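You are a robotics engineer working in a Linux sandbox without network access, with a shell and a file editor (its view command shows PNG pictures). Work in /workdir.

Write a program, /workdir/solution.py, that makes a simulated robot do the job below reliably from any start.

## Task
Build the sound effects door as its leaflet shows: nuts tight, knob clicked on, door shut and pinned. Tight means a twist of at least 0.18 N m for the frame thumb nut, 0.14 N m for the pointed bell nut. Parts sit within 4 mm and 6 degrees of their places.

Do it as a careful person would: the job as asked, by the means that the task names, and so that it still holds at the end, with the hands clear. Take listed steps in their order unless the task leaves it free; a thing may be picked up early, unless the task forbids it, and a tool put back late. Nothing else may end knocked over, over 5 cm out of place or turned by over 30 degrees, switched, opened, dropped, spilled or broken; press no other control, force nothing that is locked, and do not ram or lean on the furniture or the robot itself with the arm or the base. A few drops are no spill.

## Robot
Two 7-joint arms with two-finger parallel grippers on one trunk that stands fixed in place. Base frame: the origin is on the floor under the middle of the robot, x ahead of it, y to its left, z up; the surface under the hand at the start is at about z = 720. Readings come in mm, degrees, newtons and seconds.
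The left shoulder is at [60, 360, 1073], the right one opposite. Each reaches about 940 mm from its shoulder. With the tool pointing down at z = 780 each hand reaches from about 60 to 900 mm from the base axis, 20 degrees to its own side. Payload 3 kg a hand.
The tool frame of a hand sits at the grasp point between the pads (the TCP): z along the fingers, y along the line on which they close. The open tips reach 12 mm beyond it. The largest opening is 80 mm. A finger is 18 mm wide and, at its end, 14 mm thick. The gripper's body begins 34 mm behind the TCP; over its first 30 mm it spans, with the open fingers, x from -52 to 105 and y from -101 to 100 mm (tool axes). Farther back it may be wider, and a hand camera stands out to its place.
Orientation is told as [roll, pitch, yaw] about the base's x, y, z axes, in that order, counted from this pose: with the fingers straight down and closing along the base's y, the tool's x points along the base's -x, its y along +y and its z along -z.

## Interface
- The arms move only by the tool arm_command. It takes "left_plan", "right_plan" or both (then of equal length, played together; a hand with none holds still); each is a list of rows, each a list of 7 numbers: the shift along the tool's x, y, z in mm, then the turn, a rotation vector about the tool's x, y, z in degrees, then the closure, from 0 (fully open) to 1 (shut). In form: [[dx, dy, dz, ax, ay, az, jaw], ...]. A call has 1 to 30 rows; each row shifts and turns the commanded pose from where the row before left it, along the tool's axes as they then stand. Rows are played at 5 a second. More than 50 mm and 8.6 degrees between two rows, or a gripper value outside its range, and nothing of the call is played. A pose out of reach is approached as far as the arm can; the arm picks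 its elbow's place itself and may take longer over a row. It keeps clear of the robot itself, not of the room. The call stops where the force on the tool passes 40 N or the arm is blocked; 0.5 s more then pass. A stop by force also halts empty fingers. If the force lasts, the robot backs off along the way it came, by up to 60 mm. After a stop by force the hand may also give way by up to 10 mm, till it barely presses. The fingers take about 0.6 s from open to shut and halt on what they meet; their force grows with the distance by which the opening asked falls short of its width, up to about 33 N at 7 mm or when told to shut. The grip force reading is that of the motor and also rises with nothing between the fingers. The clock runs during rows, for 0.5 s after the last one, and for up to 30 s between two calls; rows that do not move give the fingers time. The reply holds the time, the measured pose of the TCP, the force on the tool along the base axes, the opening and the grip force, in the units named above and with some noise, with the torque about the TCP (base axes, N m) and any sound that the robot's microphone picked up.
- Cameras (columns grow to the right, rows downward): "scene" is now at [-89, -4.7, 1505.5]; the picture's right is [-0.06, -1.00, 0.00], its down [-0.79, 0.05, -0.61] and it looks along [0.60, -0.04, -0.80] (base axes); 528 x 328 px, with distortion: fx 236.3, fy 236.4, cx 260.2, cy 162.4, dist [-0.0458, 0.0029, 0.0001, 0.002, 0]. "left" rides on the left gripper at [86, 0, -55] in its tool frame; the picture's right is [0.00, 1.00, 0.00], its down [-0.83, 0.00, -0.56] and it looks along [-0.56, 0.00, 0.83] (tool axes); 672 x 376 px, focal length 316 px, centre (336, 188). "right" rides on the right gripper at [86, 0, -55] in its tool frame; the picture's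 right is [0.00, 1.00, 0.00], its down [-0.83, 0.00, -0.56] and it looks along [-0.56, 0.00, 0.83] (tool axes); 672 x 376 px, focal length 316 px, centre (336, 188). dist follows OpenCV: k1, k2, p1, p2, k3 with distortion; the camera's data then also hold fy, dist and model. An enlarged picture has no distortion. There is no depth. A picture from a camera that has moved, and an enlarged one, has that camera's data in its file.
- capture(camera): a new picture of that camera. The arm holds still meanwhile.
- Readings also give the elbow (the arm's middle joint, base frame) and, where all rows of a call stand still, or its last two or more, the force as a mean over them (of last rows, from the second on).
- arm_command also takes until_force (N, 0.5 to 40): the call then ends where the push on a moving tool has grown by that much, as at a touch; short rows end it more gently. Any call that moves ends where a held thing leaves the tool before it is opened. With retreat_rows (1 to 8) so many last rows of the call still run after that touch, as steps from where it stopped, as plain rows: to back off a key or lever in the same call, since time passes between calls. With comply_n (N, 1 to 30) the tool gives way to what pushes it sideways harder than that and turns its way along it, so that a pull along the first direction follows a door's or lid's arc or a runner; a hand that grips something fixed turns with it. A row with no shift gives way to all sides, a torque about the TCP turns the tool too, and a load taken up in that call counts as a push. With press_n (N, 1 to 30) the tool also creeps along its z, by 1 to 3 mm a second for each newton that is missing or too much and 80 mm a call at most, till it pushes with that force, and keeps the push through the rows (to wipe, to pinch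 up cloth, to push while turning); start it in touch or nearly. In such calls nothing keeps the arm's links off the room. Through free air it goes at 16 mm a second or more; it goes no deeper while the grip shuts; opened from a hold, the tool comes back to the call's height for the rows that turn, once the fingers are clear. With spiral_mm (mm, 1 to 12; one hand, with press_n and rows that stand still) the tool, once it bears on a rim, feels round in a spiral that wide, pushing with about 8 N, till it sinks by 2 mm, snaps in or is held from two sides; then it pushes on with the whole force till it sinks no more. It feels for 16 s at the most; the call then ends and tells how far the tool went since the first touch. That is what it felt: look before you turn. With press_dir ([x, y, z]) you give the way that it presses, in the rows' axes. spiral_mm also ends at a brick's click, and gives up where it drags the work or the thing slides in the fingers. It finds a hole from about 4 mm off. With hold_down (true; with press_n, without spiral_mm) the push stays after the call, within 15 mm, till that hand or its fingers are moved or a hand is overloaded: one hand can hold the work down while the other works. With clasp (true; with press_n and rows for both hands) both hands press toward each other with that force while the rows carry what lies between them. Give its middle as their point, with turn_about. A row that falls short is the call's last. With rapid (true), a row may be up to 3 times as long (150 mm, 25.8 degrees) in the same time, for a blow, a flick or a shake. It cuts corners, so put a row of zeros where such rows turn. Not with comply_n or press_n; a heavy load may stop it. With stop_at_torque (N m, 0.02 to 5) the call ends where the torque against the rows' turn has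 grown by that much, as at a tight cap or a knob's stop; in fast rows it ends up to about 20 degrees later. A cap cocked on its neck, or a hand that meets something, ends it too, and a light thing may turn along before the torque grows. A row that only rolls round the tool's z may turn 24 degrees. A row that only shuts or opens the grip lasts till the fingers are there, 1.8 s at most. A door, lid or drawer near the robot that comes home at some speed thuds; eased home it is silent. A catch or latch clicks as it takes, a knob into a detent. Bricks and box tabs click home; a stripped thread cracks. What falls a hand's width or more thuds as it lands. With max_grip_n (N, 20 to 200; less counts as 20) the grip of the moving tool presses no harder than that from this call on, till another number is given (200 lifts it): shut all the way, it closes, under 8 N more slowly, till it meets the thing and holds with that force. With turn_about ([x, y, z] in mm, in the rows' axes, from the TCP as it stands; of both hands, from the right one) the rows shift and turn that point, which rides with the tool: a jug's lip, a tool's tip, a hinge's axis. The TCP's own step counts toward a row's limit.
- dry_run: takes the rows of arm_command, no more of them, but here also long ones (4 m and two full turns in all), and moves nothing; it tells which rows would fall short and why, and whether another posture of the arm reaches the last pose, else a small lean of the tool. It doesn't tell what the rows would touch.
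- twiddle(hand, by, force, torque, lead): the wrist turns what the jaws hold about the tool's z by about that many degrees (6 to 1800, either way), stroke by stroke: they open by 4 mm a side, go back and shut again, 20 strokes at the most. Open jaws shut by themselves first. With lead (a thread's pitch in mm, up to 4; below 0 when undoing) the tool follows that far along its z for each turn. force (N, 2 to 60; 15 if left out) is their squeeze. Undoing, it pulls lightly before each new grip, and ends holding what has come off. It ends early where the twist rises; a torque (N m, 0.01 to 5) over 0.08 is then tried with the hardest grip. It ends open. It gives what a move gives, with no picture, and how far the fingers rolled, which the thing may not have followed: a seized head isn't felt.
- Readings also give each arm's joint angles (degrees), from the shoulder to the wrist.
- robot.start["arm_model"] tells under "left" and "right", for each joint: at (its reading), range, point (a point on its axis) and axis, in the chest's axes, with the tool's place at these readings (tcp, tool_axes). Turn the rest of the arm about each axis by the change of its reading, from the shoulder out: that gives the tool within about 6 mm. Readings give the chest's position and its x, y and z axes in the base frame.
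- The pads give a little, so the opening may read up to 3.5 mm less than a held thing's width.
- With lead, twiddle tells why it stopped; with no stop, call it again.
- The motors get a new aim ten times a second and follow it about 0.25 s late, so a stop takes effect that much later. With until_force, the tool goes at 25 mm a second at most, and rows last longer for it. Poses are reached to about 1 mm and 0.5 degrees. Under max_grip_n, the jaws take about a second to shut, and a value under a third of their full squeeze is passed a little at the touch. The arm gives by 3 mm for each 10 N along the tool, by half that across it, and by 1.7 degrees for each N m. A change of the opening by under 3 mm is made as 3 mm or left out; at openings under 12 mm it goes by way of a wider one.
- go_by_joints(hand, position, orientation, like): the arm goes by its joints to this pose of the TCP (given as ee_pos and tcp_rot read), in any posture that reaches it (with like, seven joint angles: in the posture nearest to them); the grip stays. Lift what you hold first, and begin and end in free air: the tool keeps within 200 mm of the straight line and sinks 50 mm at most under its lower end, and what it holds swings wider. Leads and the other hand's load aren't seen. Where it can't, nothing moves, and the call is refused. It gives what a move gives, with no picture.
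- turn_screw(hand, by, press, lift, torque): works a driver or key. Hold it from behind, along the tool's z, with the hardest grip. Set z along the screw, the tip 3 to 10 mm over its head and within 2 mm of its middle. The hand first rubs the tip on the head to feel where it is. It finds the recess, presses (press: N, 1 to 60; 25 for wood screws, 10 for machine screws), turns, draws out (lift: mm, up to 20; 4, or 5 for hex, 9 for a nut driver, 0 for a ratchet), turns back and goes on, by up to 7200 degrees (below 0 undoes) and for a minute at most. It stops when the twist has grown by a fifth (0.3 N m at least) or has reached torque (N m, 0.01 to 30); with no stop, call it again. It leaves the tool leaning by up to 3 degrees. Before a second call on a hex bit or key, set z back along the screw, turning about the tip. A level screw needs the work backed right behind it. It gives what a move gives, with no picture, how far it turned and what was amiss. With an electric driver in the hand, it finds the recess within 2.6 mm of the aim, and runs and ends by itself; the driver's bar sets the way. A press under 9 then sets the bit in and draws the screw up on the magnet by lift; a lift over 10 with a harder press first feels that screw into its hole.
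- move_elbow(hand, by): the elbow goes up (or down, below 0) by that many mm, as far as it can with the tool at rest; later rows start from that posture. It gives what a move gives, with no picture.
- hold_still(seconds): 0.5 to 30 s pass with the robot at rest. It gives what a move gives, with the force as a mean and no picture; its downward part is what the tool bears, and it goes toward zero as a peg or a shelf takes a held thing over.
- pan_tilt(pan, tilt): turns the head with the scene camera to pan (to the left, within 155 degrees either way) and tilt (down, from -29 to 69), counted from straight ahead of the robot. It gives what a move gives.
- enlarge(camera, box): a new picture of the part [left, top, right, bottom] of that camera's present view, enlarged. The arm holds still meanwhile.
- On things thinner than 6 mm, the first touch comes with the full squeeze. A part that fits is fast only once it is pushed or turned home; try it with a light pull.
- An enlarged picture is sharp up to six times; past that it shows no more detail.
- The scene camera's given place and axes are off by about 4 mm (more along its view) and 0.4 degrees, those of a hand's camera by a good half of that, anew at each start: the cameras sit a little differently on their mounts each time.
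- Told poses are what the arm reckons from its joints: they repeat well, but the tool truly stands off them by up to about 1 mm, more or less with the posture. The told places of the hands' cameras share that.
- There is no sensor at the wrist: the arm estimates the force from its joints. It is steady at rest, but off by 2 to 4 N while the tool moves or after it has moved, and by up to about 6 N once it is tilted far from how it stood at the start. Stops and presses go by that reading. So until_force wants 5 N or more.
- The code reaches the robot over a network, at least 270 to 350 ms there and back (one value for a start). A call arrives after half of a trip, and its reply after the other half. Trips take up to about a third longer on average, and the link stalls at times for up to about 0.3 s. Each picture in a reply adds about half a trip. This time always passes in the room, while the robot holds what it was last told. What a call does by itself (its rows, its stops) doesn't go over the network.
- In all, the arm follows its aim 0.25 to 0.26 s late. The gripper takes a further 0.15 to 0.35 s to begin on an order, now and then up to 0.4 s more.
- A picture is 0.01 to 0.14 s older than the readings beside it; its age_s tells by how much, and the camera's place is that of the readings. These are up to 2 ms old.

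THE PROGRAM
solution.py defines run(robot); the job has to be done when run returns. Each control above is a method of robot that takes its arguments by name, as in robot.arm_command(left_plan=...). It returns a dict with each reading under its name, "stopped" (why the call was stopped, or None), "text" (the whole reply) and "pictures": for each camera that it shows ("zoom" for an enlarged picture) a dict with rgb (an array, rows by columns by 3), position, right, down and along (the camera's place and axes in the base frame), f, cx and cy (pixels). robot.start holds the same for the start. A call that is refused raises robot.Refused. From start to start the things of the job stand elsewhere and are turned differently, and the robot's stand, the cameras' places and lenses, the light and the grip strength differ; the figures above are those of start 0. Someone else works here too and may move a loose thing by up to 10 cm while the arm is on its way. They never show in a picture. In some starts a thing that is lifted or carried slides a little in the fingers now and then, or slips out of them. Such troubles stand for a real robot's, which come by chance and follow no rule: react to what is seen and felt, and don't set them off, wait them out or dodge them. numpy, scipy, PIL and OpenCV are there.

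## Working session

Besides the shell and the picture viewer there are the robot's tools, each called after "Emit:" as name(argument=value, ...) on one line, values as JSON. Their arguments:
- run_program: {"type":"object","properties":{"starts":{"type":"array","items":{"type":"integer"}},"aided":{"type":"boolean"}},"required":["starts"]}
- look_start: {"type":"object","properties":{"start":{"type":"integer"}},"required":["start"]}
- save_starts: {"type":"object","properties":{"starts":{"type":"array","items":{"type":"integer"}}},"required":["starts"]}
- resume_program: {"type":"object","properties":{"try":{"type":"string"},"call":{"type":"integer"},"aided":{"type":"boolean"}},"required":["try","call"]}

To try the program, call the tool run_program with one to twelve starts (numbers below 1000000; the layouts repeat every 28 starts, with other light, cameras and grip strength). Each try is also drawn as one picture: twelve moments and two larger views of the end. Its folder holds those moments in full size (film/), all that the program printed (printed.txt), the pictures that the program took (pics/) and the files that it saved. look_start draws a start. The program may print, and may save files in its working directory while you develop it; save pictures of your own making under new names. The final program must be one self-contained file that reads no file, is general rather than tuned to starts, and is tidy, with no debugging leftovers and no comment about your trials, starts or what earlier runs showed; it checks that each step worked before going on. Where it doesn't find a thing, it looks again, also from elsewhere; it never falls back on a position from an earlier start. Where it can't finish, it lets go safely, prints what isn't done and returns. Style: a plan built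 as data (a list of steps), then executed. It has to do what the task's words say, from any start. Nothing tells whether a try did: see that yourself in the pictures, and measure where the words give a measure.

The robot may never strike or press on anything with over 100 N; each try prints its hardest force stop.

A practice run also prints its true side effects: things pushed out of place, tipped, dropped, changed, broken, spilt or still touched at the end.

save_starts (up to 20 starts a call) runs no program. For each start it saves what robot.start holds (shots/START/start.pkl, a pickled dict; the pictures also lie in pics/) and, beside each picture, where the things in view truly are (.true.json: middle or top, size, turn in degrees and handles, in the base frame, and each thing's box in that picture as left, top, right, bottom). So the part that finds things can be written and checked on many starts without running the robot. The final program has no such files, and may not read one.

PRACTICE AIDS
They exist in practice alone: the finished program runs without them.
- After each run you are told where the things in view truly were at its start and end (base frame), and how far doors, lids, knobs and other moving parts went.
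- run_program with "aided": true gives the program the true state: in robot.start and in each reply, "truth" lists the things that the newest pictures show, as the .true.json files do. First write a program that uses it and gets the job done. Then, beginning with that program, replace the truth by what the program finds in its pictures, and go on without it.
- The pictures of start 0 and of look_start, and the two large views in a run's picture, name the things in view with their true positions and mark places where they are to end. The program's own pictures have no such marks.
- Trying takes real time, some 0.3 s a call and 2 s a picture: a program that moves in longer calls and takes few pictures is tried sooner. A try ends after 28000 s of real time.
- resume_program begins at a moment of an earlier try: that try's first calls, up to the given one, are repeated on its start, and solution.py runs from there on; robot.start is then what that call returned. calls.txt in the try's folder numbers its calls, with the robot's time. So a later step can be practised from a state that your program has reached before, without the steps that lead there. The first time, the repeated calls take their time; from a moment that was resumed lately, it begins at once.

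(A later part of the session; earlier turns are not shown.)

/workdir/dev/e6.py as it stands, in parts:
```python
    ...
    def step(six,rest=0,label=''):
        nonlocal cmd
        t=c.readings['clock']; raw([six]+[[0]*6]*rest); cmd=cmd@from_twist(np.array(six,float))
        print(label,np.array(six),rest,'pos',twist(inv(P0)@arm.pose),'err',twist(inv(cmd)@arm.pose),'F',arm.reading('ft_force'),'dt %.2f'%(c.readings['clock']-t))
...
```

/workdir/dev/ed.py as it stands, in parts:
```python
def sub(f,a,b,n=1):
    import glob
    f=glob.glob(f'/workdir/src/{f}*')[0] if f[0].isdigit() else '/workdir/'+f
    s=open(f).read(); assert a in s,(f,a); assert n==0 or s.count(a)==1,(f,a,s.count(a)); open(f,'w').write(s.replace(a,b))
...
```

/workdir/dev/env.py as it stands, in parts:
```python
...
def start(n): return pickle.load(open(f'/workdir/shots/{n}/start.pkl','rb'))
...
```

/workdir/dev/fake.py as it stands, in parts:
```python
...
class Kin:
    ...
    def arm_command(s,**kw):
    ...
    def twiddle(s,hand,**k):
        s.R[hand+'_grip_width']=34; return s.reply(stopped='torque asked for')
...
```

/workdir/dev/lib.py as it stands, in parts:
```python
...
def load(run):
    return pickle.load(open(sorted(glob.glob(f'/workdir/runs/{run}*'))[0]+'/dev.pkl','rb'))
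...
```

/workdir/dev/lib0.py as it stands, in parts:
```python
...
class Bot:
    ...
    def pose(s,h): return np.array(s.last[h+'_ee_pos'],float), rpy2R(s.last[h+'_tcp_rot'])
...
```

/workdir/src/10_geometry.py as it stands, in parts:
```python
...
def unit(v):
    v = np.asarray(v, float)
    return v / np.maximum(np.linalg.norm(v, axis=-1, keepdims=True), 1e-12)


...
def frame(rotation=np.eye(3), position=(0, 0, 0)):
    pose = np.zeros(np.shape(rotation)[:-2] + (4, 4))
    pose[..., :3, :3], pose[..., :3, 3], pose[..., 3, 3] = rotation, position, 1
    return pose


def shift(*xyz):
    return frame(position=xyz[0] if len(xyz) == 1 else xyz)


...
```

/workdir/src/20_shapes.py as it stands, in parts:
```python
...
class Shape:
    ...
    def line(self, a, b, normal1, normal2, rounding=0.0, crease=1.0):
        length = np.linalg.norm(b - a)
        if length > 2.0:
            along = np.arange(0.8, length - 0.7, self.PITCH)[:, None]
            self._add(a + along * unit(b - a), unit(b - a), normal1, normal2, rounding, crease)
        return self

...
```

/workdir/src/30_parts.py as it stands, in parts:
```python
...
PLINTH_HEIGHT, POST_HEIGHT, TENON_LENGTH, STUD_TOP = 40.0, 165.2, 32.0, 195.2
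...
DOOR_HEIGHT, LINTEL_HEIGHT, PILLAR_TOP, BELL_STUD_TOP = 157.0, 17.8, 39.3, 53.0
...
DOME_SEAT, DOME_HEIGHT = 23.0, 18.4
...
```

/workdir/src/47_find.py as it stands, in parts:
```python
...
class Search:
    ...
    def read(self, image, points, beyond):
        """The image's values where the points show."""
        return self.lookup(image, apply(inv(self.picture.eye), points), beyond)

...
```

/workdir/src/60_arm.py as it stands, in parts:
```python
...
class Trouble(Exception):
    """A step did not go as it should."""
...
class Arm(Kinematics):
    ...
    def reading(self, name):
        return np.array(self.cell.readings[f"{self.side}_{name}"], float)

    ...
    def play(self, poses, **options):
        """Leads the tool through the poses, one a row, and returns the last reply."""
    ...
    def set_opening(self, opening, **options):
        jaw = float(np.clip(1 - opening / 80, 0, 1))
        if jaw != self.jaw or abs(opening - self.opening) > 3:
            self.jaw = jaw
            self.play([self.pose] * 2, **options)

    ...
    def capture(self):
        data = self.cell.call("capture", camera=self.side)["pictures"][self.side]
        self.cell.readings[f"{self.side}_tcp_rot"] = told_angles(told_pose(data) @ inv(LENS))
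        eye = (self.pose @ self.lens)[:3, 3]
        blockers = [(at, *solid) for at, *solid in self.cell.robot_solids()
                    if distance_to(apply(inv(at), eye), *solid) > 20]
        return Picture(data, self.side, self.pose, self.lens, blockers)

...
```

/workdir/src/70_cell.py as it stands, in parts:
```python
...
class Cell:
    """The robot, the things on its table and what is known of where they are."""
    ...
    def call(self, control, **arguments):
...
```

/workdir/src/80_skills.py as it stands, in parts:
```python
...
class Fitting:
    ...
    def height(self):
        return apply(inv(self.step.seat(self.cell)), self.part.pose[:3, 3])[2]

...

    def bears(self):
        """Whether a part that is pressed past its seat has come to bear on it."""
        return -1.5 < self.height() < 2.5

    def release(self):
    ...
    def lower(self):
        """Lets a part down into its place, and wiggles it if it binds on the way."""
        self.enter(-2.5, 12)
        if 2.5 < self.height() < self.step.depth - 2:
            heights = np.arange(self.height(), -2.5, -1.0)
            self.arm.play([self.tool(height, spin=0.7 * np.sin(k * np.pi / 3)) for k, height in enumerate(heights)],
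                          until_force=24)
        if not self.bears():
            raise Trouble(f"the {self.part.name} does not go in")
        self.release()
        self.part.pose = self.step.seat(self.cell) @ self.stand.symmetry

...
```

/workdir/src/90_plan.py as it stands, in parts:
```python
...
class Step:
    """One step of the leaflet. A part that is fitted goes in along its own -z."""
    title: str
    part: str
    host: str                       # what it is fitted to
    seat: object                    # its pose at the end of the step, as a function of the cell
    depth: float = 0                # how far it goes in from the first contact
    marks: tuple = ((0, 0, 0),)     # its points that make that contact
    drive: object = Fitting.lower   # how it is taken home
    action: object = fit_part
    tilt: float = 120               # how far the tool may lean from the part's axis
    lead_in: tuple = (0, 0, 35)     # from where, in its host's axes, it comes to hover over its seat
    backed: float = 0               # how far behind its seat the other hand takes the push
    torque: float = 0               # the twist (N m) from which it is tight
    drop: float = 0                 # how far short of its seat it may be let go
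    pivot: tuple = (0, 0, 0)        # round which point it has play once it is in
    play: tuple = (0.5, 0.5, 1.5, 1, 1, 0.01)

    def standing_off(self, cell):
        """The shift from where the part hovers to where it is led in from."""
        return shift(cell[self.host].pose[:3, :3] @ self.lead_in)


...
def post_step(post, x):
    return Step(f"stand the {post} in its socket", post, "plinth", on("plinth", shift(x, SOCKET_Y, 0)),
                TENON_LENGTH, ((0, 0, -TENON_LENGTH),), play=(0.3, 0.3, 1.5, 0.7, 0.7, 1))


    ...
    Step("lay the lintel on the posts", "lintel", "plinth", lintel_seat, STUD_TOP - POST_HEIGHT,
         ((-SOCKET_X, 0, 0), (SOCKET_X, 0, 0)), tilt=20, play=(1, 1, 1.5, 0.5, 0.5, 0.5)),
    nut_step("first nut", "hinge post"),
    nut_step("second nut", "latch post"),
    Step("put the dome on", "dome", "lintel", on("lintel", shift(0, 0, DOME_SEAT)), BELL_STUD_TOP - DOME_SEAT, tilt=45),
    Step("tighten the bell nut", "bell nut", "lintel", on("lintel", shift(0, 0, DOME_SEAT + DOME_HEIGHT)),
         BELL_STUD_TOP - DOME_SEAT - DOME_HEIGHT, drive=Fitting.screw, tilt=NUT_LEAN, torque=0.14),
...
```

```bash
cd /workdir && cat > dev/tw_stats.py <<'E'
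import pickle,glob,numpy as np
np.set_printoptions(precision=1,suppress=True,linewidth=200)
rows=[]
for d in sorted(glob.glob('runs/03[56]_*/dev.pkl')):
    D=pickle.load(open(d,'rb')); L=D['log']; S=D['states']
    n0=S['fit bell nut']['n'] if 'fit bell nut' in S else 1e9
    for i,(n,name,kw,r) in enumerate(L):
        if name=='twiddle':
            h=kw['hand']; p=next(q[3] for q in L[i-1::-1] if h+'_ee_pos' in q[3])
            rows.append((d[5:17],n,n>n0,h,np.array(p[h+'_joint angles']),np.array(r[h+'_joint angles']),np.subtract(r[h+'_ee_pos'],p[h+'_ee_pos']),p[h+'_tcp_rot'],r[h+'_tcp_rot'],r.get('strokes'),r['clock']-p['clock'],r.get('text','').split('\n')))
    del D
pickle.dump(rows,open('dev/tw_rows.pkl','wb'))
print(len(rows))
for r in [r for r in rows if r[2]][:45]:
    print(r[0],r[1],r[3][0],'j7 %.0f>%.0f'%(r[4][6],r[5][6]),'dj',(r[5]-r[4])[:6].round(),'dp',r[6],'yaw %.0f>%.0f'%(r[7][2],r[8][2]),'str',r[9],'t %.0f'%r[10])
print(rows[0][11])
E
python3 dev/tw_stats.py; python3 -c "
import pickle;s=pickle.load(open('shots/0/start.pkl','rb'));print(s['arm_model']['right']['range'],s['arm_model']['left']['range'])"
```

```text
361
035_start140 529 l j7 20>-152 dj [-19.   6.  25.  -0. -17.   2.] dp [ 1.  -0.4 -1. ] yaw -20>160 str 4 t 30
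035_start140 531 l j7 -152>-153 dj [ 2. -0. -2. -1.  1.  0.] dp [ 0.7 -0.2 -1. ] yaw 160>159 str 4 t 38
035_start140 533 l j7 -153>-153 dj [ 1. -0. -1.  0. -0. -1.] dp [ 0.3 -0.6 -2.1] yaw 159>159 str 4 t 38
035_start140 535 l j7 -153>-154 dj [ 0.  0. -0. -1.  0.  1.] dp [ 0.7 -0.8 -1.2] yaw 159>159 str 4 t 38
035_start140 537 l j7 -153>-164 dj [-1.  0.  2.  1. -1. -0.] dp [-2.1 -1.5  0.5] yaw 159>147 str 6 t 55
035_start140 539 l j7 -165>-182 dj [-2.  1.  3. -0. -2.  0.] dp [ 1.2 -0.9  0.8] yaw 147>129 str 5 t 50
035_start140 541 l j7 -182>-191 dj [-1.  1.  1. -0. -1.  0.] dp [ 0.3  0.  -0.3] yaw 129>118 str 6 t 55
035_start140 543 l j7 -191>-40 dj [ 19.  -7. -26.   0.  18.  -3.] dp [0.3 0.4 0. ] yaw 118>-81 str 6 t 58
035_start140 545 l j7 -40>-34 dj [ 1.  0. -1. -0.  0.  1.] dp [0.  0.8 0.5] yaw -81>-74 str 4 t 27
035_start141 606 l j7 -34>-33 dj [-5.  0.  5. -0. -1.  1.] dp [-0.3 -0.2 -2.5] yaw -40>-40 str 5 t 39
035_start141 608 l j7 -33>-34 dj [-3.  0.  2.  0.  0. -1.] dp [ 0.2 -0.1 -1.2] yaw -40>-40 str 5 t 39
035_start141 610 l j7 -33>-34 dj [-1.  0.  1. -0. -0.  0.] dp [ 0.6  0.6 -1.5] yaw -40>-41 str 5 t 39
035_start141 612 l j7 -34>-34 dj [-1.  0.  1. -0. -0.  0.] dp [-0.2  0.1 -1.7] yaw -41>-42 str 5 t 39
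035_start141 614 l j7 -34>-27 dj [ 1. -0. -1.  0.  0. -1.] dp [ 0.1 -0.2  0.1] yaw -42>-34 str 5 t 36
035_start142 485 l j7 30>-142 dj [-24.   3.  27.  -0. -14.   1.] dp [ 0.1  0.  -1.4] yaw 12>-169 str 4 t 31
035_start142 487 l j7 -142>-142 dj [-1.  0.  1. -0. -1.  0.] dp [ 0.6 -0.2 -1.7] yaw -169>-169 str 4 t 40
035_start142 489 l j7 -142>-142 dj [-0.  0.  0.  0. -1. -0.] dp [ 0.2  0.3 -2.3] yaw -169>-169 str 4 t 40
035_start142 491 l j7 -143>-143 dj [-0.  0.  0.  0. -0. -0.] dp [-0.2 -0.3 -1. ] yaw -169>-170 str 4 t 40
035_start142 493 l j7 -143>-200 dj [-8.  2. 10.  0. -6.  1.] dp [-0.1  0.3 -0.3] yaw -170>129 str 2 t 18
035_start143 664 l j7 37>-140 dj [-10.   2.  10.  -0.  -4.   1.] dp [-0.5 -0.5 -1.1] yaw 12>-168 str 4 t 31
035_start143 666 l j7 -140>-142 dj [ 5. -0. -6. -0.  2.  0.] dp [ 0.6 -0.2 -1.2] yaw -168>-169 str 4 t 40
035_start143 668 l j7 -142>-143 dj [ 3. -0. -3. -0.  1. -0.] dp [ 1.3 -0.5 -1.1] yaw -169>-169 str 4 t 39
035_start143 670 l j7 -143>-142 dj [ 2. -0. -2.  1.  0. -1.] dp [-0.5  0.1 -1. ] yaw -169>-169 str 4 t 40
035_start143 672 l j7 -143>66 dj [ 21.  -1. -22.   0.   8.  -0.] dp [-0.8 -0.5 -0.2] yaw -169>46 str 8 t 69
035_start144 562 l j7 2>-169 dj [-26.   3.  30.  -0. -14.   1.] dp [ 1.  -0.3 -1. ] yaw -14>166 str 4 t 31
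035_start144 564 l j7 -169>-169 dj [-2.  1.  3. -1. -2.  1.] dp [ 1.3  0.1 -1.7] yaw 166>165 str 4 t 39
035_start144 566 l j7 -168>-169 dj [-1.  0.  1.  0. -1. -1.] dp [ 1.   0.3 -1.8] yaw 165>165 str 4 t 39
035_start144 568 l j7 -168>-168 dj [-0.  0.  1. -0. -1.  0.] dp [ 0.1 -0.5 -1.2] yaw 165>165 str 4 t 39
035_start144 570 l j7 -168>51 dj [ 18.  -3. -20.   0.  11.  -2.] dp [ 1.  -0.1  0.2] yaw 165>30 str 6 t 52
035_start145 625 r j7 -20>-22 dj [ 3. -0. -5. -0.  3.  0.] dp [ 0.5  0.3 -2. ] yaw 68>68 str 5 t 39
035_start145 627 r j7 -22>-22 dj [ 1. -0. -2.  1.  1. -1.] dp [ 0.  -0.5 -2. ] yaw 68>68 str 5 t 39
035_start145 629 r j7 -22>-22 dj [ 0.  0. -1. -1.  0.  0.] dp [ 0.2  0.9 -1.6] yaw 68>68 str 5 t 39
035_start145 631 r j7 -22>-22 dj [-0. -0. -0.  1.  0. -1.] dp [ 0.6 -0.1 -1.6] yaw 68>68 str 5 t 39
035_start145 633 r j7 -22>-112 dj [-6.  2. 10. -1. -8.  1.] dp [ 1.7 -0.2 -1. ] yaw 68>161 str 9 t 74
035_start145 635 r j7 -112>-35 dj [  6.  -2. -11.  -0.   8.  -1.] dp [0.2 0.2 0. ] yaw 161>81 str 5 t 41
035_start146 474 l j7 -4>-175 dj [-22.   5.  27.   0. -15.   1.] dp [ 0.5 -0.2 -1. ] yaw -33>146 str 4 t 31
035_start146 476 l j7 -175>-175 dj [ 1. -0. -1. -0.  0. -0.] dp [ 0.8 -0.3 -1. ] yaw 146>146 str 4 t 39
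035_start146 478 l j7 -175>-175 dj [ 0. -0. -0.  0. -0. -0.] dp [ 1.3 -0.2 -1.2] yaw 146>147 str 4 t 39
035_start146 480 l j7 -175>-175 dj [ 0.  0. -0. -0. -0.  0.] dp [ 0.6  0.6 -0.8] yaw 147>146 str 4 t 39
035_start146 482 l j7 -175>-175 dj [-0. -0.  0.  0.  0. -1.] dp [1.1 0.  0.7] yaw 146>147 str 4 t 45
035_start146 484 l j7 -175>-175 dj [ 0.  0. -0. -0. -0.  0.] dp [ 1.1 -0.2  0.1] yaw 147>147 str 4 t 44
035_start146 486 l j7 -175>-174 dj [ 0. -0. -0.  0. -0. -0.] dp [-0.5 -0.1  0. ] yaw 147>147 str 4 t 44
035_start146 488 l j7 -174>73 dj [ 34.  -5. -39.   0.  22.  -2.] dp [ 0.3 -0.2  0.4] yaw 147>48 str 7 t 62
035_start147 591 r j7 24>22 dj [ 3. -1. -5.  1.  4. -1.] dp [ 0.  -0.6 -2.1] yaw 21>21 str 4 t 38
035_start147 593 r j7 22>21 dj [ 1.  0. -2. -0.  1.  0.] dp [ 0.1  0.3 -1.2] yaw 21>21 str 5 t 39
['clock: 1018.0', 'left_ee_pos: [685.0, 8.1, 960.3]', 'left_tcp_rot: [0.3, 1.2, -140.8]', 'left_ft_force: [-0.3, 0.8, 0.2]', 'left_mean force: [-0.3, 0.75, 0.12]', 'left_ft_torque: [-0.15, -0.26, 0.06]', 'left_grip_width: 38.5', 'left_grip_force: 0.0', 'left_joint angles: [4.8, 40.5, 33.1, 82.7, -24.5, 63.3, -98.3]', 'left_elbow: [313.0, 294.1, 1269.1]', 'right_ee_pos: [328.5, -518.0, 1101.3]', 'right_tcp_rot: [-0.1, 0.0, -0.1]', 'right_ft_force: [0.1, -0.4, -0.3]', 'right_mean force: [0.15, -0.43, -0.23]', 'right_ft_torque: [-0.05, 0.08, -0.04]', 'right_grip_width: 37.8', 'right_grip_force: 0.0', 'right_joint angles: [-21.1, -45.8, -7.9, 154.0, -6.1, 71.5, -24.7]', 'right_elbow: [-102.1, -309.9, 1351.9]', 'chest position: [0.0, -0.1, 1073.0]', 'chest axes: [[1.0, 0.0, 0.0], [0.0, 1.0, 0.0], [0.0, 0.0, 1.0]]', 'head pan, tilt: [-3.6, 48.0]', 'fingers rolled: 540.0', 'strokes: 4']
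[[-164.0, 164.0], [-99.0, 99.0], [-164.0, 164.0], [6.0, 174.0], [-164.0, 164.0], [-33.0, 179.0], [-209.0, 119.0]] [[-164.0, 164.0], [-99.0, 99.0], [-164.0, 164.0], [6.0, 174.0], [-164.0, 164.0], [-33.0, 179.0], [-209.0, 119.0]]
```

```bash
cd /workdir && for d in runs/04[1-9]_* runs/05[0-7]_*; do echo "== $d"; cut -c1-330 $d/printed.txt | head -9; done
```

```text
== runs/041_start175
{'stopped': None, 'right_ee_pos': [621.6, 97.6, 982.1], 'right_tcp_rot': [0.2, 0.3, 50.1], 'right_ft_force': [-0.1, 0.4, 2.1], 'right_ft_torque': [-0.02, 0.16, 0.15], 'right_grip_width': 33.0, 'fingers rolled': 540.0, 'strokes': 5}
begin [('lintel', 51.0, [622.0, 97.0, 952.0]), ('bell dome', 177.0, [626.0, 100.0, 957.0]), ('pointed b', 45.0, [622.0, 97.0, 978.0])]
== runs/042_start175
{'stopped': 'the twist at the wrist rose to the torque asked for', 'right_ee_pos': [621.8, 97.3, 983.0], 'right_tcp_rot': [-0.2, -0.3, -68.9], 'right_ft_force': [1.9, 1.2, -0.2], 'right_ft_torque': [-0.07, 0.2, 0.02], 'right_grip_width': 33.7, 'fingers rolled': 83.0, 'strokes': 3}
begin [('lintel', 51.0, [622.0, 97.0, 951.0]), ('bell dome', 177.0, [627.0, 100.0, 957.0]), ('pointed b', -68.0, [622.0, 97.0, 978.0])]
== runs/043_start175
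{'stopped': None, 'right_ee_pos': [622.6, 98.0, 984.5], 'right_tcp_rot': [0.1, 0.4, 50.6], 'right_ft_force': [-0.7, -0.2, 1.5], 'right_ft_torque': [-0.04, 0.15, 0.07], 'right_grip_width': 33.0}
begin [('lintel', 51.0, [622.0, 97.0, 952.0]), ('bell dome', 177.0, [626.0, 100.0, 957.0]), ('pointed b', -133.0, [622.0, 97.0, 979.0])]
None 90.0 [622.0, 97.4, 984.4] [-0.6, 0.3, 0.2]
   [('lintel', 51.0, [622.0, 97.0, 952.0]), ('bell dome', 177.0, [626.0, 100.0, 957.0]), ('pointed b', 138.0, [622.0, 97.0, 979.0])]
None 90.0 [622.1, 96.5, 984.1] [-0.8, 0.6, 0.8]
   [('lintel', 51.0, [622.0, 97.0, 952.0]), ('bell dome', 177.0, [627.0, 100.0, 957.0]), ('pointed b', 48.0, [622.0, 97.0, 979.0])]
None 90.0 [622.3, 97.0, 983.6] [-0.4, 0.7, 1.7]
   [('lintel', 51.0, [622.0, 97.0, 951.0]), ('bell dome', 177.0, [627.0, 100.0, 957.0]), ('pointed b', -42.0, [622.0, 97.0, 979.0])]
None 90.0 [622.6, 96.2, 983.9] [1.5, -0.5, 2.0]
== runs/044_start175
{'stopped': None, 'right_ee_pos': [621.8, 97.0, 989.3], 'right_tcp_rot': [-0.2, 0.1, 51.4], 'right_ft_force': [0.7, -0.6, 0.7], 'right_ft_torque': [-0.05, 0.19, 0.01], 'right_grip_width': 31.0}
begin [('lintel', 51.0, [622.0, 97.0, 952.0]), ('bell dome', -172.0, [623.0, 97.0, 957.0]), ('pointed b', 47.0, [622.0, 97.0, 984.0])]
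None 540.0 [622.4, 97.4, 987.9] [-1.0, -2.9, 0.0]
   [('lintel', 51.0, [622.0, 97.0, 952.0]), ('bell dome', -172.0, [623.0, 97.0, 957.0]), ('pointed b', -135.0, [622.0, 97.0, 982.0])]
None 540.0 [622.0, 97.2, 986.2] [0.9, -1.5, 1.1]
   [('lintel', 51.0, [622.0, 97.0, 952.0]), ('bell dome', -172.0, [623.0, 97.0, 957.0]), ('pointed b', 48.0, [622.0, 97.0, 981.0])]
None 540.0 [621.6, 97.2, 984.6] [-0.2, -0.3, 0.9]
   [('lintel', 51.0, [622.0, 97.0, 952.0]), ('bell dome', -172.0, [623.0, 97.0, 957.0]), ('pointed b', -130.0, [622.0, 97.0, 979.0])]
== runs/045_start175
{'stopped': None, 'right_ee_pos': [622.0, 96.8, 986.2], 'right_tcp_rot': [-0.3, 0.5, 50.8], 'right_ft_force': [0.1, -1.2, 2.2], 'right_ft_torque': [0.15, 0.04, -0.04], 'right_grip_width': 34.0, 'fingers rolled': 540.0, 'strokes': 5}
[('lintel', 51.0, [622.0, 97.0, 952.0]), ('bell dome', -172.0, [623.0, 97.0, 957.0]), ('pointed b', 47.0, [622.0, 97.0, 981.0])]
== runs/046_start175
{'stopped': None, 'right_ee_pos': [621.4, 97.7, 984.4], 'right_tcp_rot': [0.1, 0.4, 50.6], 'right_ft_force': [-0.6, 0.3, 0.3], 'right_ft_torque': [-0.03, 0.13, -0.08], 'right_grip_width': 33.0, 'fingers rolled': 540.0, 'strokes': 5}
[('lintel', 51.0, [622.0, 97.0, 952.0]), ('bell dome', 177.0, [626.0, 100.0, 957.0]), ('pointed b', -133.0, [622.0, 97.0, 979.0])]
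== runs/047_start175
{'stopped': None, 'right_ee_pos': [622.0, 98.1, 986.2], 'right_tcp_rot': [-0.3, 0.5, 50.8], 'right_ft_force': [1.5, -1.3, 1.8], 'right_ft_torque': [0.08, 0.19, -0.01], 'right_grip_width': 34.0}
None 540.0 [621.4, 98.1, 984.5] [-0.6, 0.3, 0.3]
   [('lintel', 51.0, [622.0, 97.0, 952.0], 0), ('bell dome', 177.0, [626.0, 100.0, 957.0], 1), ('pointed b', -133.0, [622.0, 97.0, 979.0], 0)]
== runs/048_start175
None 3 [621.3, 98.0, 985.9] [0.0, 0.5, 36.8] [-0.4, -0.2, 3.2] 6.2
   [('bell dome', -172.0, [622.0, 98.0, 957.0], 0), ('pointed b', -88.0, [621.0, 97.0, 981.0], 0)]
None 3 [620.9, 96.7, 985.4] [-0.4, 0.6, 22.7] [-0.8, 1.0, -0.1] 19.7
   [('bell dome', -172.0, [623.0, 97.0, 957.0], 0), ('pointed b', 137.0, [622.0, 97.0, 980.0], 0)]
None 3 [621.8, 96.6, 984.8] [-0.5, 0.5, 8.6] [0.0, -0.2, 0.0] 33.0
   [('bell dome', -172.0, [623.0, 97.0, 957.0], 0), ('pointed b', 2.0, [622.0, 97.0, 980.0], 0)]
None 2 [622.1, 96.9, 984.6] [-0.2, 0.3, -5.7] [0.6, -0.8, -0.4] 46.4
   [('bell dome', -172.0, [623.0, 97.0, 957.0], 0), ('pointed b', -132.0, [622.0, 97.0, 979.0], 0)]
== runs/049_start175
None 5 [621.4, 98.1, 984.5] [0.1, 0.4, 50.6] [-0.6, 0.3, 0.3] [29.0, 37.4, 13.9, 77.9, -9.2, 66.2, -6.7]
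   [('bell dome', 177.0, [626.0, 100.0, 957.0], 1), ('pointed b', -133.0, [622.0, 97.0, 979.0], 0)]
[29.6, 37.3, 13.2, 77.7, -9.1, 66.4, -6.9]
== runs/050_start174
{'stopped': None, 'left_ee_pos': [657.7, 74.4, 985.9], 'left_tcp_rot': [-0.1, -0.3, 145.5], 'left_ft_force': [0.8, -2.2, 1.1], 'right_ee_pos': [329.6, -519.7, 1099.6], 'right_tcp_rot': [-0.1, -0.1, 0.0], 'right_ft_force': [0.9, 2.2, 1.6], 'fingers rolled': 540.0, 'strokes': 4}
[('lintel', 56.0, [657.0, 75.0, 952.0]), ('bell dome', -78.0, [655.0, 70.0, 957.0]), ('pointed b', 80.0, [657.0, 75.0, 981.0])]
== runs/051_start174
{'stopped': None, 'left_ee_pos': [656.8, 74.9, 984.1], 'left_tcp_rot': [0.3, 0.0, 145.5], 'left_ft_force': [-0.6, -0.3, 0.4], 'right_ee_pos': [329.6, -519.7, 1099.6], 'right_tcp_rot': [-0.1, -0.1, 0.0], 'right_ft_force': [1.1, -0.4, -0.2], 'fingers rolled': 540.0, 'strokes': 4}
[('lintel', 56.0, [657.0, 75.0, 952.0]), ('bell dome', -78.0, [656.0, 70.0, 957.0]), ('pointed b', -100.0, [657.0, 75.0, 979.0])]
== runs/052_start174
{'stopped': None, 'left_ee_pos': [657.0, 74.8, 982.7], 'left_tcp_rot': [0.5, 0.1, 144.9], 'left_ft_force': [1.0, -1.6, 0.5], 'right_ee_pos': [329.6, -519.7, 1099.6], 'right_tcp_rot': [-0.1, -0.1, 0.0], 'right_ft_force': [-0.1, 1.2, 0.7], 'fingers rolled': 540.0, 'strokes': 4}
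[('lintel', 56.0, [657.0, 75.0, 951.0]), ('bell dome', -78.0, [656.0, 70.0, 957.0]), ('pointed b', 78.0, [657.0, 75.0, 978.0])]
== runs/053_start175
begin [('door plin', -129.0, [610.0, 106.0, 740.0], 0), ('bell dome', 177.0, [627.0, 100.0, 957.0], 1), ('pointed b', -71.0, [622.0, 97.0, 978.0], 0)]
    None [622.0, 97.0, 983.3] [0.1, -0.1, 108.3] [0.1, -1.5, 0.0] 67.7 0.2
    None [622.0, 97.0, 983.3] [0.1, -0.1, 108.3] [0.1, -1.6, 0.0] 67.7 0.1
    None [622.1, 97.6, 963.6] [0.1, -0.1, 108.3] [-1.3, 0.3, 2.0] 67.7 0.0
    None [622.3, 97.9, 963.8] [0.0, -0.1, 108.3] [2.1, 1.6, 1.4] 58.1 0.9
 w58 [('door plin', -129.0, [610.0, 106.0, 740.0], 0), ('bell dome', 177.0, [626.0, 100.0, 957.0], 1), ('pointed b', -71.0, [622.0, 97.0, 978.0], 0)]
    None [623.1, 97.4, 963.9] [-0.1, -0.2, 108.4] [3.1, 3.4, 1.9] 55.8 1.6
 w55 [('door plin', -129.0, [610.0, 106.0, 740.0], 0), ('bell dome', 177.0, [625.0, 100.0, 957.0], 2), ('pointed b', -71.0, [621.0, 97.0, 978.0], 0)]
    None [623.3, 98.2, 963.9] [-0.3, -0.2, 108.4] [6.3, 2.8, 0.1] 53.1 3.5
== runs/054_start175
begin [('door plin', -129.0, [610.0, 106.0, 740.0], 0), ('bell dome', 177.0, [627.0, 100.0, 957.0], 1), ('pointed b', -71.0, [622.0, 97.0, 978.0], 0)]
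, tilt: [1.5, 48.1]
fingers rolled: -360.0
strokes: 5 None [622.3, 96.9, 984.4] [0.6, 0.0, 107.5] 32.7
undone [('door plin', -129.0, [610.0, 106.0, 740.0], 0), ('bell dome', 177.0, [627.0, 99.0, 957.0], 2), ('pointed b', -73.0, [622.0, 97.0, 979.0], 0)]
    None [622.3, 96.9, 984.4] [0.6, 0.0, 107.5] [2.5, -0.7, 0.3] 67.7 0.0
    None [622.3, 96.9, 984.4] [0.6, 0.0, 107.5] [2.5, -0.7, 0.2] 67.7 0.1
    None [622.1, 96.7, 962.5] [0.6, 0.0, 107.5] [-0.2, -1.8, 0.6] 67.7 0.0
    None [622.5, 97.0, 962.8] [0.5, 0.0, 107.5] [1.3, 0.3, 1.1] 58.1 0.7
== runs/055_start175
1,0/-172s1 1,0/-172s1 1,0/-172s1 0,1/-172s1 1,1/-172s1 1,0/-172s1 1,0/-172s1 1,0/-172s1 0,0/-172s1 0,-1/-172s1 0,-1/-172s1 1,0/-172s1 0,0/-172s1 0,0/-172s1 0,0/-172s1 0,0/-172s1 0,0/-172s1 0,0/-172s1 0,0/-172s1 0,0/-172s1 0,0/-172s1 0,0/-172s1 0,0/-172s1 0,0/-172s1 0,0/-172s1 0,0/-172s1 0,-1/-172s1 0,-1/-172s1 0,-1/-172s1 0,0/-1
== runs/056_start175
1623.9 None 4 [621.4, 97.8, 985.1] [0.1, 0.7, 50.7] [1.3, -0.7, 0.6] [29.1, 37.5, 13.7, 77.6, -9.1, 66.6, -6.9]
   [('bell dome', -172.0, [622.0, 98.0, 957.0], 0), ('pointed b', 47.0, [622.0, 97.0, 980.0], 0)]
[29.6, 37.3, 13.2, 77.7, -9.1, 66.4, -6.9]
== runs/057_start175
1625.1 None 4 [621.4, 97.8, 984.7] [-0.3, 0.2, -59.6] [1.7, -1.4, -1.0] [42.0, 36.5, -3.9, 78.4, 2.8, 65.5, 97.3]
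   [('bell dome', -172.0, [622.0, 98.0, 957.0], 0), ('pointed b', -63.0, [622.0, 97.0, 980.0], 0)]
[29.6, 37.3, 13.2, 77.7, -9.1, 66.4, -6.9]
```

```bash
cd /workdir && cat runs/058_start169/printed.txt runs/059_start169/printed.txt | cut -c1-600; cat > solution.py <<'E'
import numpy as np
def run(robot):
    s=robot.start
    h='left' if s['left_grip_width']<35 and s['left_grip_width']>15 else 'right'
    def st(tag):
        r=robot.capture(camera='scene')
        print(tag,[(t['name'][:9],t['yaw'],t['centre'],t.get('tilt')) for t in r['truth'] if 'hinge post' in t['name'] or 'plinth' in t['name']],r[h+'_ft_force'],r[h+'_ee_pos'])
    print(h,s['left_grip_width'],s['right_grip_width']); st('begin')
    robot.arm_command(**{h+'_plan':[[0,0,0,0,0,0,1-37/80]]*3}); st('open')
    robot.hold_still(seconds=2); st('later')
E
```

```text
{'stopped': None, 'left_ee_pos': [613.6, 235.9, 917.5], 'left_tcp_rot': [0.7, 44.9, -41.7], 'left_ft_force': [3.4, 3.2, 10.3], 'left_ft_torque': [-0.13, 0.43, 0.53], 'left_grip_width': 28.0, 'right_ee_pos': [503.9, 225.9, 865.7], 'right_tcp_rot': [-42.3, 52.7, 127.0], 'right_ft_force': [-0.7, 2.6, 0.1], 'right_ft_torque': [-0.03, 0.42, -0.3], 'right_grip_width': 29.0}
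[('door plin', 48.0, [669.0, 280.0, 740.0], 0), ('hinge pos', 48.0, [616.0, 234.0, 845.0], 0), ('latch pos', -138.0, [462.0, 130.0, 745.0], 90)]
{'stopped': None, 'left_ee_pos': [612.8, 234.8, 949.9], 'left_tcp_rot': [0.6, 45.0, -42.3], 'left_ft_force': [0.4, 2.2, -8.2], 'left_ft_torque': [-0.71, 0.57, 0.03], 'left_grip_width': 28.0, 'right_ee_pos': [504.3, 226.0, 865.5], 'right_tcp_rot': [-42.3, 52.6, 127.0], 'right_ft_force': [-0.5, 2.8, 0.2], 'right_ft_torque': [-0.03, 0.4, -0.37], 'right_grip_width': 29.0}
[('door plin', 47.0, [669.0, 277.0, 770.0], 1), ('hinge pos', 47.0, [615.0, 232.0, 877.0], 0), ('latch pos', -138.0, [462.0, 130.0, 745.0], 90)]
```

Emit:
resume_program(try="040_start169", call=180, aided=true)

```text
start 169: the program crashed; ended at 515 s after 1 calls; force stops 0; side effects: fx hinge post is still touched; picture: runs/060_start169/film.png
truly, at the start (base frame, mm): door plinth middle [669.0, 280.0, 740.0], turned 48.0 degrees; hinge post middle [745.0, 464.0, 741.0], turned -131.0 degrees; latch post middle [462.0, 130.0, 745.0], turned -138.0 degrees; small door middle [569.0, 10.0, 806.0], turned -134.0 degrees; lintel middle [527.0, 159.0, 746.0], turned -45.0 degrees; bell dome middle [885.0, 297.0, 729.0], turned 46.0 degrees; locking pin middle [523.0, 274.0, 727.0], turned -70.0 degrees; china door knob middle [941.0, 389.0, 733.0], turned -36.0 degrees; frame thumb nut middle [579.0, 335.0, 727.0], turned -129.0 degrees; frame thumb nut middle [723.0, 181.0, 727.0], turned -19.0 degrees; pointed bell nut middle [356.0, 104.0, 731.0], turned -42.0 degrees; slotted door rest middle [578.0, 3.0, 732.0], turned -134.0 degrees; door leaflet middle [906.0, 35.0, 853.0], turned -147.0 degrees
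truly, at the end (base frame, mm): door plinth middle [669.0, 280.0, 740.0], turned 48.0 degrees; hinge post middle [616.0, 234.0, 845.0], turned 48.0 degrees; latch post middle [462.0, 130.0, 745.0], turned -138.0 degrees; small door middle [569.0, 10.0, 806.0], turned -134.0 degrees; lintel middle [527.0, 159.0, 746.0], turned -45.0 degrees; bell dome middle [791.0, 525.0, 729.0], turned -74.0 degrees; locking pin middle [523.0, 274.0, 727.0], turned -70.0 degrees; china door knob middle [664.0, -126.0, 733.0], turned -6.0 degrees; frame thumb nut middle [579.0, 335.0, 727.0], turned -129.0 degrees; frame thumb nut middle [690.0, 99.0, 727.0], turned 100.0 degrees; pointed bell nut middle [356.0, 104.0, 731.0], turned -42.0 degrees; slotted door rest middle [578.0, 3.0, 732.0], turned -134.0 degrees; pin block middle [824.0, 223.0, 735.0], turned -135.0 degrees; door leaflet middle [906.0, 35.0, 853.0], turned -147.0 degrees
left 28.0 29.0
Traceback (most recent call last):
  File "solution.py", line 8, in run
    print(h,s['left_grip_width'],s['right_grip_width']); st('begin')
                                                         ~~^^^^^^^^^
  File "solution.py", line 7, in st
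    print(tag,[(t['name'][:9],t['yaw'],t['centre'],t.get('tilt')) for t in r['truth'] if 'hinge post' in t['name'] or 'plinth' in t['name']],r[h+'_ft_force'],r[h+'_ee_pos'])
                                                                                                                                             ~^^^^^^^^^^^^^^^
KeyError: 'left_ft_force'
```

```bash
cd /workdir && cat > solution.py <<'E'
import numpy as np
def run(robot):
    s=robot.start; h='left'
    def st(tag,q):
        r=robot.capture(camera='scene')
        print(tag,[(t['name'][:9],t['yaw'],t['centre'],t.get('tilt')) for t in r['truth'] if 'hinge post' in t['name'] or 'plinth' in t['name']],q[h+'_ft_force'],q[h+'_ee_pos'])
    st('begin',s)
    st('open',robot.arm_command(**{h+'_plan':[[0,0,0,0,0,0,1-37/80]]*3}))
    st('later',robot.hold_still(seconds=2))
E
```

```text
(no output)
```

Emit:
resume_program(try="040_start169", call=180, aided=true)

```text
start 169: the program ran to its end; ended at 521 s after 5 calls; force stops 0; side effects: none; picture: runs/061_start169/film.png
truly, at the start (base frame, mm): door plinth middle [669.0, 280.0, 740.0], turned 48.0 degrees; hinge post middle [745.0, 464.0, 741.0], turned -131.0 degrees; latch post middle [462.0, 130.0, 745.0], turned -138.0 degrees; small door middle [569.0, 10.0, 806.0], turned -134.0 degrees; lintel middle [527.0, 159.0, 746.0], turned -45.0 degrees; bell dome middle [885.0, 297.0, 729.0], turned 46.0 degrees; locking pin middle [523.0, 274.0, 727.0], turned -70.0 degrees; china door knob middle [941.0, 389.0, 733.0], turned -36.0 degrees; frame thumb nut middle [579.0, 335.0, 727.0], turned -129.0 degrees; frame thumb nut middle [723.0, 181.0, 727.0], turned -19.0 degrees; pointed bell nut middle [356.0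, 104.0, 731.0], turned -42.0 degrees; slotted door rest middle [578.0, 3.0, 732.0], turned -134.0 degrees; door leaflet middle [906.0, 35.0, 853.0], turned -147.0 degrees
truly, at the end (base frame, mm): door plinth middle [669.0, 280.0, 740.0], turned 48.0 degrees; hinge post middle [616.0, 234.0, 842.0], turned 48.0 degrees; latch post middle [462.0, 130.0, 745.0], turned -138.0 degrees; small door middle [569.0, 10.0, 806.0], turned -134.0 degrees; lintel middle [527.0, 159.0, 746.0], turned -45.0 degrees; bell dome middle [791.0, 525.0, 729.0], turned -74.0 degrees; locking pin middle [523.0, 274.0, 727.0], turned -70.0 degrees; china door knob middle [664.0, -126.0, 733.0], turned -6.0 degrees; frame thumb nut middle [579.0, 335.0, 727.0], turned -129.0 degrees; frame thumb nut middle [690.0, 99.0, 727.0], turned 100.0 degrees; pointed bell nut middle [356.0, 104.0, 731.0], turned -42.0 degrees; slotted door rest middle [578.0, 3.0, 732.0], turned -134.0 degrees; pin block middle [824.0, 223.0, 735.0], turned -135.0 degrees; door leaflet middle [906.0, 35.0, 853.0], turned -147.0 degrees
begin [('door plin', 48.0, [669.0, 280.0, 740.0], 0), ('hinge pos', 48.0, [616.0, 234.0, 845.0], 0)] [3.4, 3.2, 10.3] [613.6, 235.9, 917.5]
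open [('door plin', 48.0, [669.0, 280.0, 740.0], 0), ('hinge pos', 48.0, [616.0, 234.0, 842.0], 0)] [2.2, 1.5, -1.7] [613.3, 236.1, 917.2]
later [('door plin', 48.0, [669.0, 280.0, 740.0], 0), ('hinge pos', 48.0, [616.0, 234.0, 842.0], 0)] [2.2, 1.5, -1.7] [613.3, 236.1, 917.2]
```

Emit:
resume_program(try="040_start169", call=179, aided=true)

```text
start 169: the program ran to its end; ended at 514 s after 5 calls; force stops 0; side effects: none; picture: runs/062_start169/film.png
truly, at the start (base frame, mm): door plinth middle [669.0, 280.0, 740.0], turned 48.0 degrees; hinge post middle [745.0, 464.0, 741.0], turned -131.0 degrees; latch post middle [462.0, 130.0, 745.0], turned -138.0 degrees; small door middle [569.0, 10.0, 806.0], turned -134.0 degrees; lintel middle [527.0, 159.0, 746.0], turned -45.0 degrees; bell dome middle [885.0, 297.0, 729.0], turned 46.0 degrees; locking pin middle [523.0, 274.0, 727.0], turned -70.0 degrees; china door knob middle [941.0, 389.0, 733.0], turned -36.0 degrees; frame thumb nut middle [579.0, 335.0, 727.0], turned -129.0 degrees; frame thumb nut middle [723.0, 181.0, 727.0], turned -19.0 degrees; pointed bell nut middle [356.0, 104.0, 731.0], turned -42.0 degrees; slotted door rest middle [578.0, 3.0, 732.0], turned -134.0 degrees; door leaflet middle [906.0, 35.0, 853.0], turned -147.0 degrees
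truly, at the end (base frame, mm): door plinth middle [669.0, 280.0, 740.0], turned 48.0 degrees; hinge post middle [616.0, 234.0, 842.0], turned 48.0 degrees; latch post middle [462.0, 130.0, 745.0], turned -138.0 degrees; small door middle [569.0, 10.0, 806.0], turned -134.0 degrees; lintel middle [527.0, 159.0, 746.0], turned -45.0 degrees; bell dome middle [791.0, 525.0, 729.0], turned -74.0 degrees; locking pin middle [523.0, 274.0, 727.0], turned -70.0 degrees; china door knob middle [664.0, -126.0, 733.0], turned -6.0 degrees; frame thumb nut middle [579.0, 335.0, 727.0], turned -129.0 degrees; frame thumb nut middle [690.0, 99.0, 727.0], turned 100.0 degrees; pointed bell nut middle [356.0, 104.0, 731.0], turned -42.0 degrees; slotted door rest middle [578.0, 3.0, 732.0], turned -134.0 degrees; pin block middle [824.0, 223.0, 735.0], turned -135.0 degrees; door leaflet middle [906.0, 35.0, 853.0], turned -147.0 degrees
begin [('door plin', 48.0, [669.0, 280.0, 740.0], 0), ('hinge pos', 48.0, [616.0, 233.0, 870.0], 1)] [0.0, 3.0, 2.6] [614.5, 234.6, 942.4]
open [('door plin', 48.0, [669.0, 280.0, 740.0], 0), ('hinge pos', 48.0, [616.0, 234.0, 842.0], 0)] [0.0, 2.3, 2.2] [613.6, 235.1, 942.1]
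later [('door plin', 48.0, [669.0, 280.0, 740.0], 0), ('hinge pos', 48.0, [616.0, 234.0, 842.0], 0)] [0.0, 2.2, 2.1] [613.7, 235.1, 942.1]
```

```bash
cd /workdir && cat dev/ed.py && python3 - <<'E'
exec(open('/workdir/dev/ed.py').read())
sub('80','''    def bears(self):
        """Whether a part that is pressed past its seat has come to bear on it."""
        return -1.5 < self.height() < 2.5
''','''    def is_in(self):
        """Whether a part that is pressed down bears on its seat, or will slide there once it is let go."""
        return -1.5 < self.height() < self.step.slides
''')
sub('80','''        if not self.bears():
            raise Trouble(f"the {self.part.name} does not go in")''','''        if not self.is_in():
            raise Trouble(f"the {self.part.name} does not go in")''')
sub('80','''        if not self.bears():
            raise Trouble("the door''','''        if not self.is_in():
            raise Trouble("the door''')
sub('90','''    drop: float = 0                 # how far short of its seat it may be let go
''','''    drop: float = 0                 # how far short of its seat it is to be let go
    slides: float = 2.5             # from how far over its seat it gets home by itself, should it bind in the grip
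''')
sub('90','''((0, 0, -TENON_LENGTH),), play=''','''((0, 0, -TENON_LENGTH),), slides=TENON_LENGTH - 3, play=''')
sub('90','''tilt=20, play=(1, 1''','''tilt=20, slides=12, play=(1, 1''')
sub('90','''DOME_SEAT)), BELL_STUD_TOP - DOME_SEAT, tilt=45),''','''DOME_SEAT)), BELL_STUD_TOP - DOME_SEAT,
         tilt=45, slides=10),''')
E
sed -n 500,530p runs/040_start175/calls.txt | tr '\n' ';'
cat > solution.py <<'E'
import numpy as np
def run(robot):
    s=robot.start
    def st(tag,q):
        r=robot.capture(camera='scene')
        print(tag,[(t['name'][:9],t['yaw'],t['centre'],t.get('tilt')) for t in r['truth'] if 'bell' in t['name'] or 'plinth' in t['name']],q['right_ee_pos'],q['right_joint angles'][6],q.get('strokes'),q.get('heard'))
    st('480',robot.twiddle(hand='right',by=480,lead=1.0,force=15,torque=0.196))
E
```

```text
def sub(f,a,b,n=1):
    import glob
    f=glob.glob(f'/workdir/src/{f}*')[0] if f[0].isdigit() else '/workdir/'+f
    s=open(f).read(); assert a in s,(f,a); assert n==0 or s.count(a)==1,(f,a,s.count(a)); open(f,'w').write(s.replace(a,b))
def between(f,a,b,new):
    import glob
    f=glob.glob(f'/workdir/src/{f}*')[0] if f[0].isdigit() else '/workdir/'+f
    s=open(f).read(); i=s.index(a); j=s.index(b,i) if b else len(s); open(f,'w').write(s[:i]+new+s[j:])
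500 1499.2 s capture;501 1499.7 s enlarge;502 1504.0 s arm_command;503 1506.5 s arm_command;504 1508.1 s arm_command;505 1513.4 s arm_command;506 1514.4 s arm_command;507 1553.6 s twiddle;508 1554.6 s arm_command;509 1594.2 s twiddle;510 1595.2 s arm_command;511 1634.6 s twiddle;512 1635.6 s arm_command;513 1677.4 s twiddle;514 1678.8 s arm_command;515 1694.6 s twiddle;516 1695.6 s arm_command;517 1717.2 s twiddle;518 1718.4 s arm_command;519 1722.2 s arm_command;520 1722.5 s capture;521 1723.0 s enlarge;522 1723.5 s capture;523 1734.8 s arm_command;524 1735.9 s arm_command;
```

Emit:
resume_program(try="040_start175", call=510, aided=true)

```text
start 175: the program ran to its end; ended at 1626 s after 2 calls; force stops 0; side effects: none; picture: runs/063_start175/film.png
truly, at the start (base frame, mm): door plinth middle [610.0, 106.0, 740.0], turned -129.0 degrees; hinge post middle [712.0, 230.0, 741.0], turned -130.0 degrees; latch post middle [424.0, -43.0, 745.0], turned -139.0 degrees; small door middle [597.0, -156.0, 806.0], turned -118.0 degrees; lintel middle [481.0, -17.0, 746.0], turned -43.0 degrees; bell dome middle [837.0, 286.0, 729.0], turned -133.0 degrees; locking pin middle [719.0, -22.0, 727.0], turned -37.0 degrees; china door knob middle [527.0, 229.0, 733.0], turned 59.0 degrees; frame thumb nut middle [823.0, 102.0, 727.0], turned -120.0 degrees; frame thumb nut middle [443.0, 155.0, 727.0], turned -54.0 degrees; pointed bell nut middle [710.0, -91.0, 731.0], turned -38.0 degrees; slotted door rest middle [608.0, -160.0, 732.0], turned -118.0 degrees; door leaflet middle [897.0, -136.0, 853.0], turned -130.0 degrees; pin block middle [788.0, 46.0, 735.0], turned -135.0 degrees
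truly, at the end (base frame, mm): door plinth middle [610.0, 106.0, 740.0], turned -129.0 degrees; hinge post middle [661.0, 154.0, 842.0], turned -129.0 degrees; latch post middle [572.0, 52.0, 842.0], turned -129.0 degrees; small door middle [606.0, 107.0, 842.0], turned -130.0 degrees; lintel middle [621.0, 97.0, 952.0], turned 51.0 degrees; bell dome middle [626.0, 100.0, 957.0], turned 177.0 degrees; locking pin middle [558.0, 64.0, 860.0], turned 55.0 degrees; china door knob middle [579.0, 92.0, 821.0], turned 51.0 degrees; frame thumb nut middle [578.0, 43.0, 951.0], turned -88.0 degrees; frame thumb nut middle [665.0, 151.0, 951.0], turned -7.0 degrees; pointed bell nut middle [621.0, 97.0, 980.0], turned -72.0 degrees; pin block middle [788.0, 46.0, 735.0], turned -135.0 degrees; slotted door rest middle [608.0, -160.0, 732.0], turned -118.0 degrees; door leaflet middle [897.0, -136.0, 853.0], turned -130.0 degrees
480 [('door plin', -129.0, [610.0, 106.0, 740.0], 0), ('bell dome', 177.0, [626.0, 100.0, 957.0], 1), ('pointed b', -72.0, [621.0, 97.0, 980.0], 0)] [621.1, 98.0, 984.7] 106.7 4 None
```

```bash
cd /workdir && cat build.sh && cat src/10_geometry.py | grep -A2 '^def \|^[A-Z]' | grep -v '^--' | head -70 && ./build.sh && cat > dev/pinch.py <<'E'


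def run(robot):
    cell = Cell(robot); arm = cell.arms[1]; TAU = 20
    def st(tag):
        T = {t['name']: t for t in robot.capture(camera='scene')['truth']}
        D, N, P = T['bell dome'], T['pointed bell nut'], T['door plinth']
        print(tag, 'dome', D['centre'], D['yaw'], D['tilt'], 'nut', N['centre'], 'plinth', P['centre'], P['tilt'], 'F', arm.reading('ft_force'), 'w', arm.opening, arm.reading('grip_force'))
        return np.array(D['centre']), np.array(N['centre'])
    cell.call('twiddle', hand='right', by=480, lead=1.0, force=15, torque=0.196)
    D, N = st('begin'); arm.jaw = 1 - arm.opening / 80
    arm.line(shift(0, 0, 25) @ arm.pose); arm.set_opening(56)
    d = unit((D - N) * (1, 1, 0)); foot = np.array([*N[:2], D[2] - 9.2])
    y = d * np.cos(np.radians(TAU)) - Z * np.sin(np.radians(TAU)); z = -d * np.sin(np.radians(TAU)) - Z * np.cos(np.radians(TAU))
    tips = foot + 11.5 * d + 13 * Z
    tools = [frame(np.array([np.cross(s * y, z), s * y, z]).T, tips - 12 * z) for s in (1, -1)]
    tool = tools[0] if arm.pose[:3, 1] @ y > 0 else tools[1]
    arm.line(tool @ shift(0, 0, -30), 8); print(arm.line(tool, 3, until_force=7)['stopped']); st('there')
    for w in (46, 43, 40, 36, 0):
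        arm.set_opening(w); arm.play([arm.pose] * 3); st(f'w{w}')
    robot.capture(camera='right')
    arm.set_opening(56); st('open')
E
cat dev/pinch.py >> solution.py
```

```text
#!/bin/bash
cd /workdir; cat src/*.py > solution.py
if [ "$1" == "dev" ]; then shift; cat dev/harness.py "$@" >> solution.py; fi
python3 -m py_compile solution.py; python3 -m pyflakes solution.py 2>/dev/null | grep -v "redefinition\|imported but" | head
X, Y, Z = np.eye(3)
TABLE_Z = 720.0
TOOL_DOWN = np.diag([-1.0, 1.0, -1.0, 1.0])
CHANCE = np.random.default_rng(0)


def unit(v):
    v = np.asarray(v, float)
    return v / np.maximum(np.linalg.norm(v, axis=-1, keepdims=True), 1e-12)
def dot(a, b):
    return np.einsum("...i,...i->...", a, b)

def frame(rotation=np.eye(3), position=(0, 0, 0)):
    pose = np.zeros(np.shape(rotation)[:-2] + (4, 4))
    pose[..., :3, :3], pose[..., :3, 3], pose[..., 3, 3] = rotation, position, 1
def shift(*xyz):
    return frame(position=xyz[0] if len(xyz) == 1 else xyz)

def turn(axis, degrees):
    return frame(Rotation.from_rotvec(unit(axis) * degrees, degrees=True).as_matrix())

def inv(pose):
    return frame(pose[:3, :3].T, -pose[:3, :3].T @ pose[:3, 3])

def apply(pose, points):
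    return np.asarray(points, float) @ pose[:3, :3].T + pose[:3, 3]

def apply_each(poses, points):
    """The points as each of many poses places them."""
    return np.float32(points) @ np.float32(poses[:, :3, :3].transpose(0, 2, 1)) + np.float32(poses[:, None, :3, 3])
def twist(pose):
    """A pose as its shift and its rotation vector."""
    return np.r_[pose[:3, 3], Rotation.from_matrix(pose[:3, :3]).as_rotvec(degrees=True)]
def from_twist(six):
    return frame(Rotation.from_rotvec(six[..., 3:], degrees=True).as_matrix(), six[..., :3])

def gap(a, b):
    """The distance and the angle between two poses."""
    step = twist(inv(a) @ b)
def angle_between(a, b):
    return np.degrees(np.arccos(np.clip(dot(unit(a), unit(b)), -1, 1)))

def align(a, b):
    """The smallest turn that takes direction a to direction b."""
    axis = np.cross(a, b)
def heading(degrees):
    return np.array([np.cos(np.radians(degrees)), np.sin(np.radians(degrees)), 0.0])

def azimuth(v):
    return np.degrees(np.arctan2(v[1], v[0]))
```

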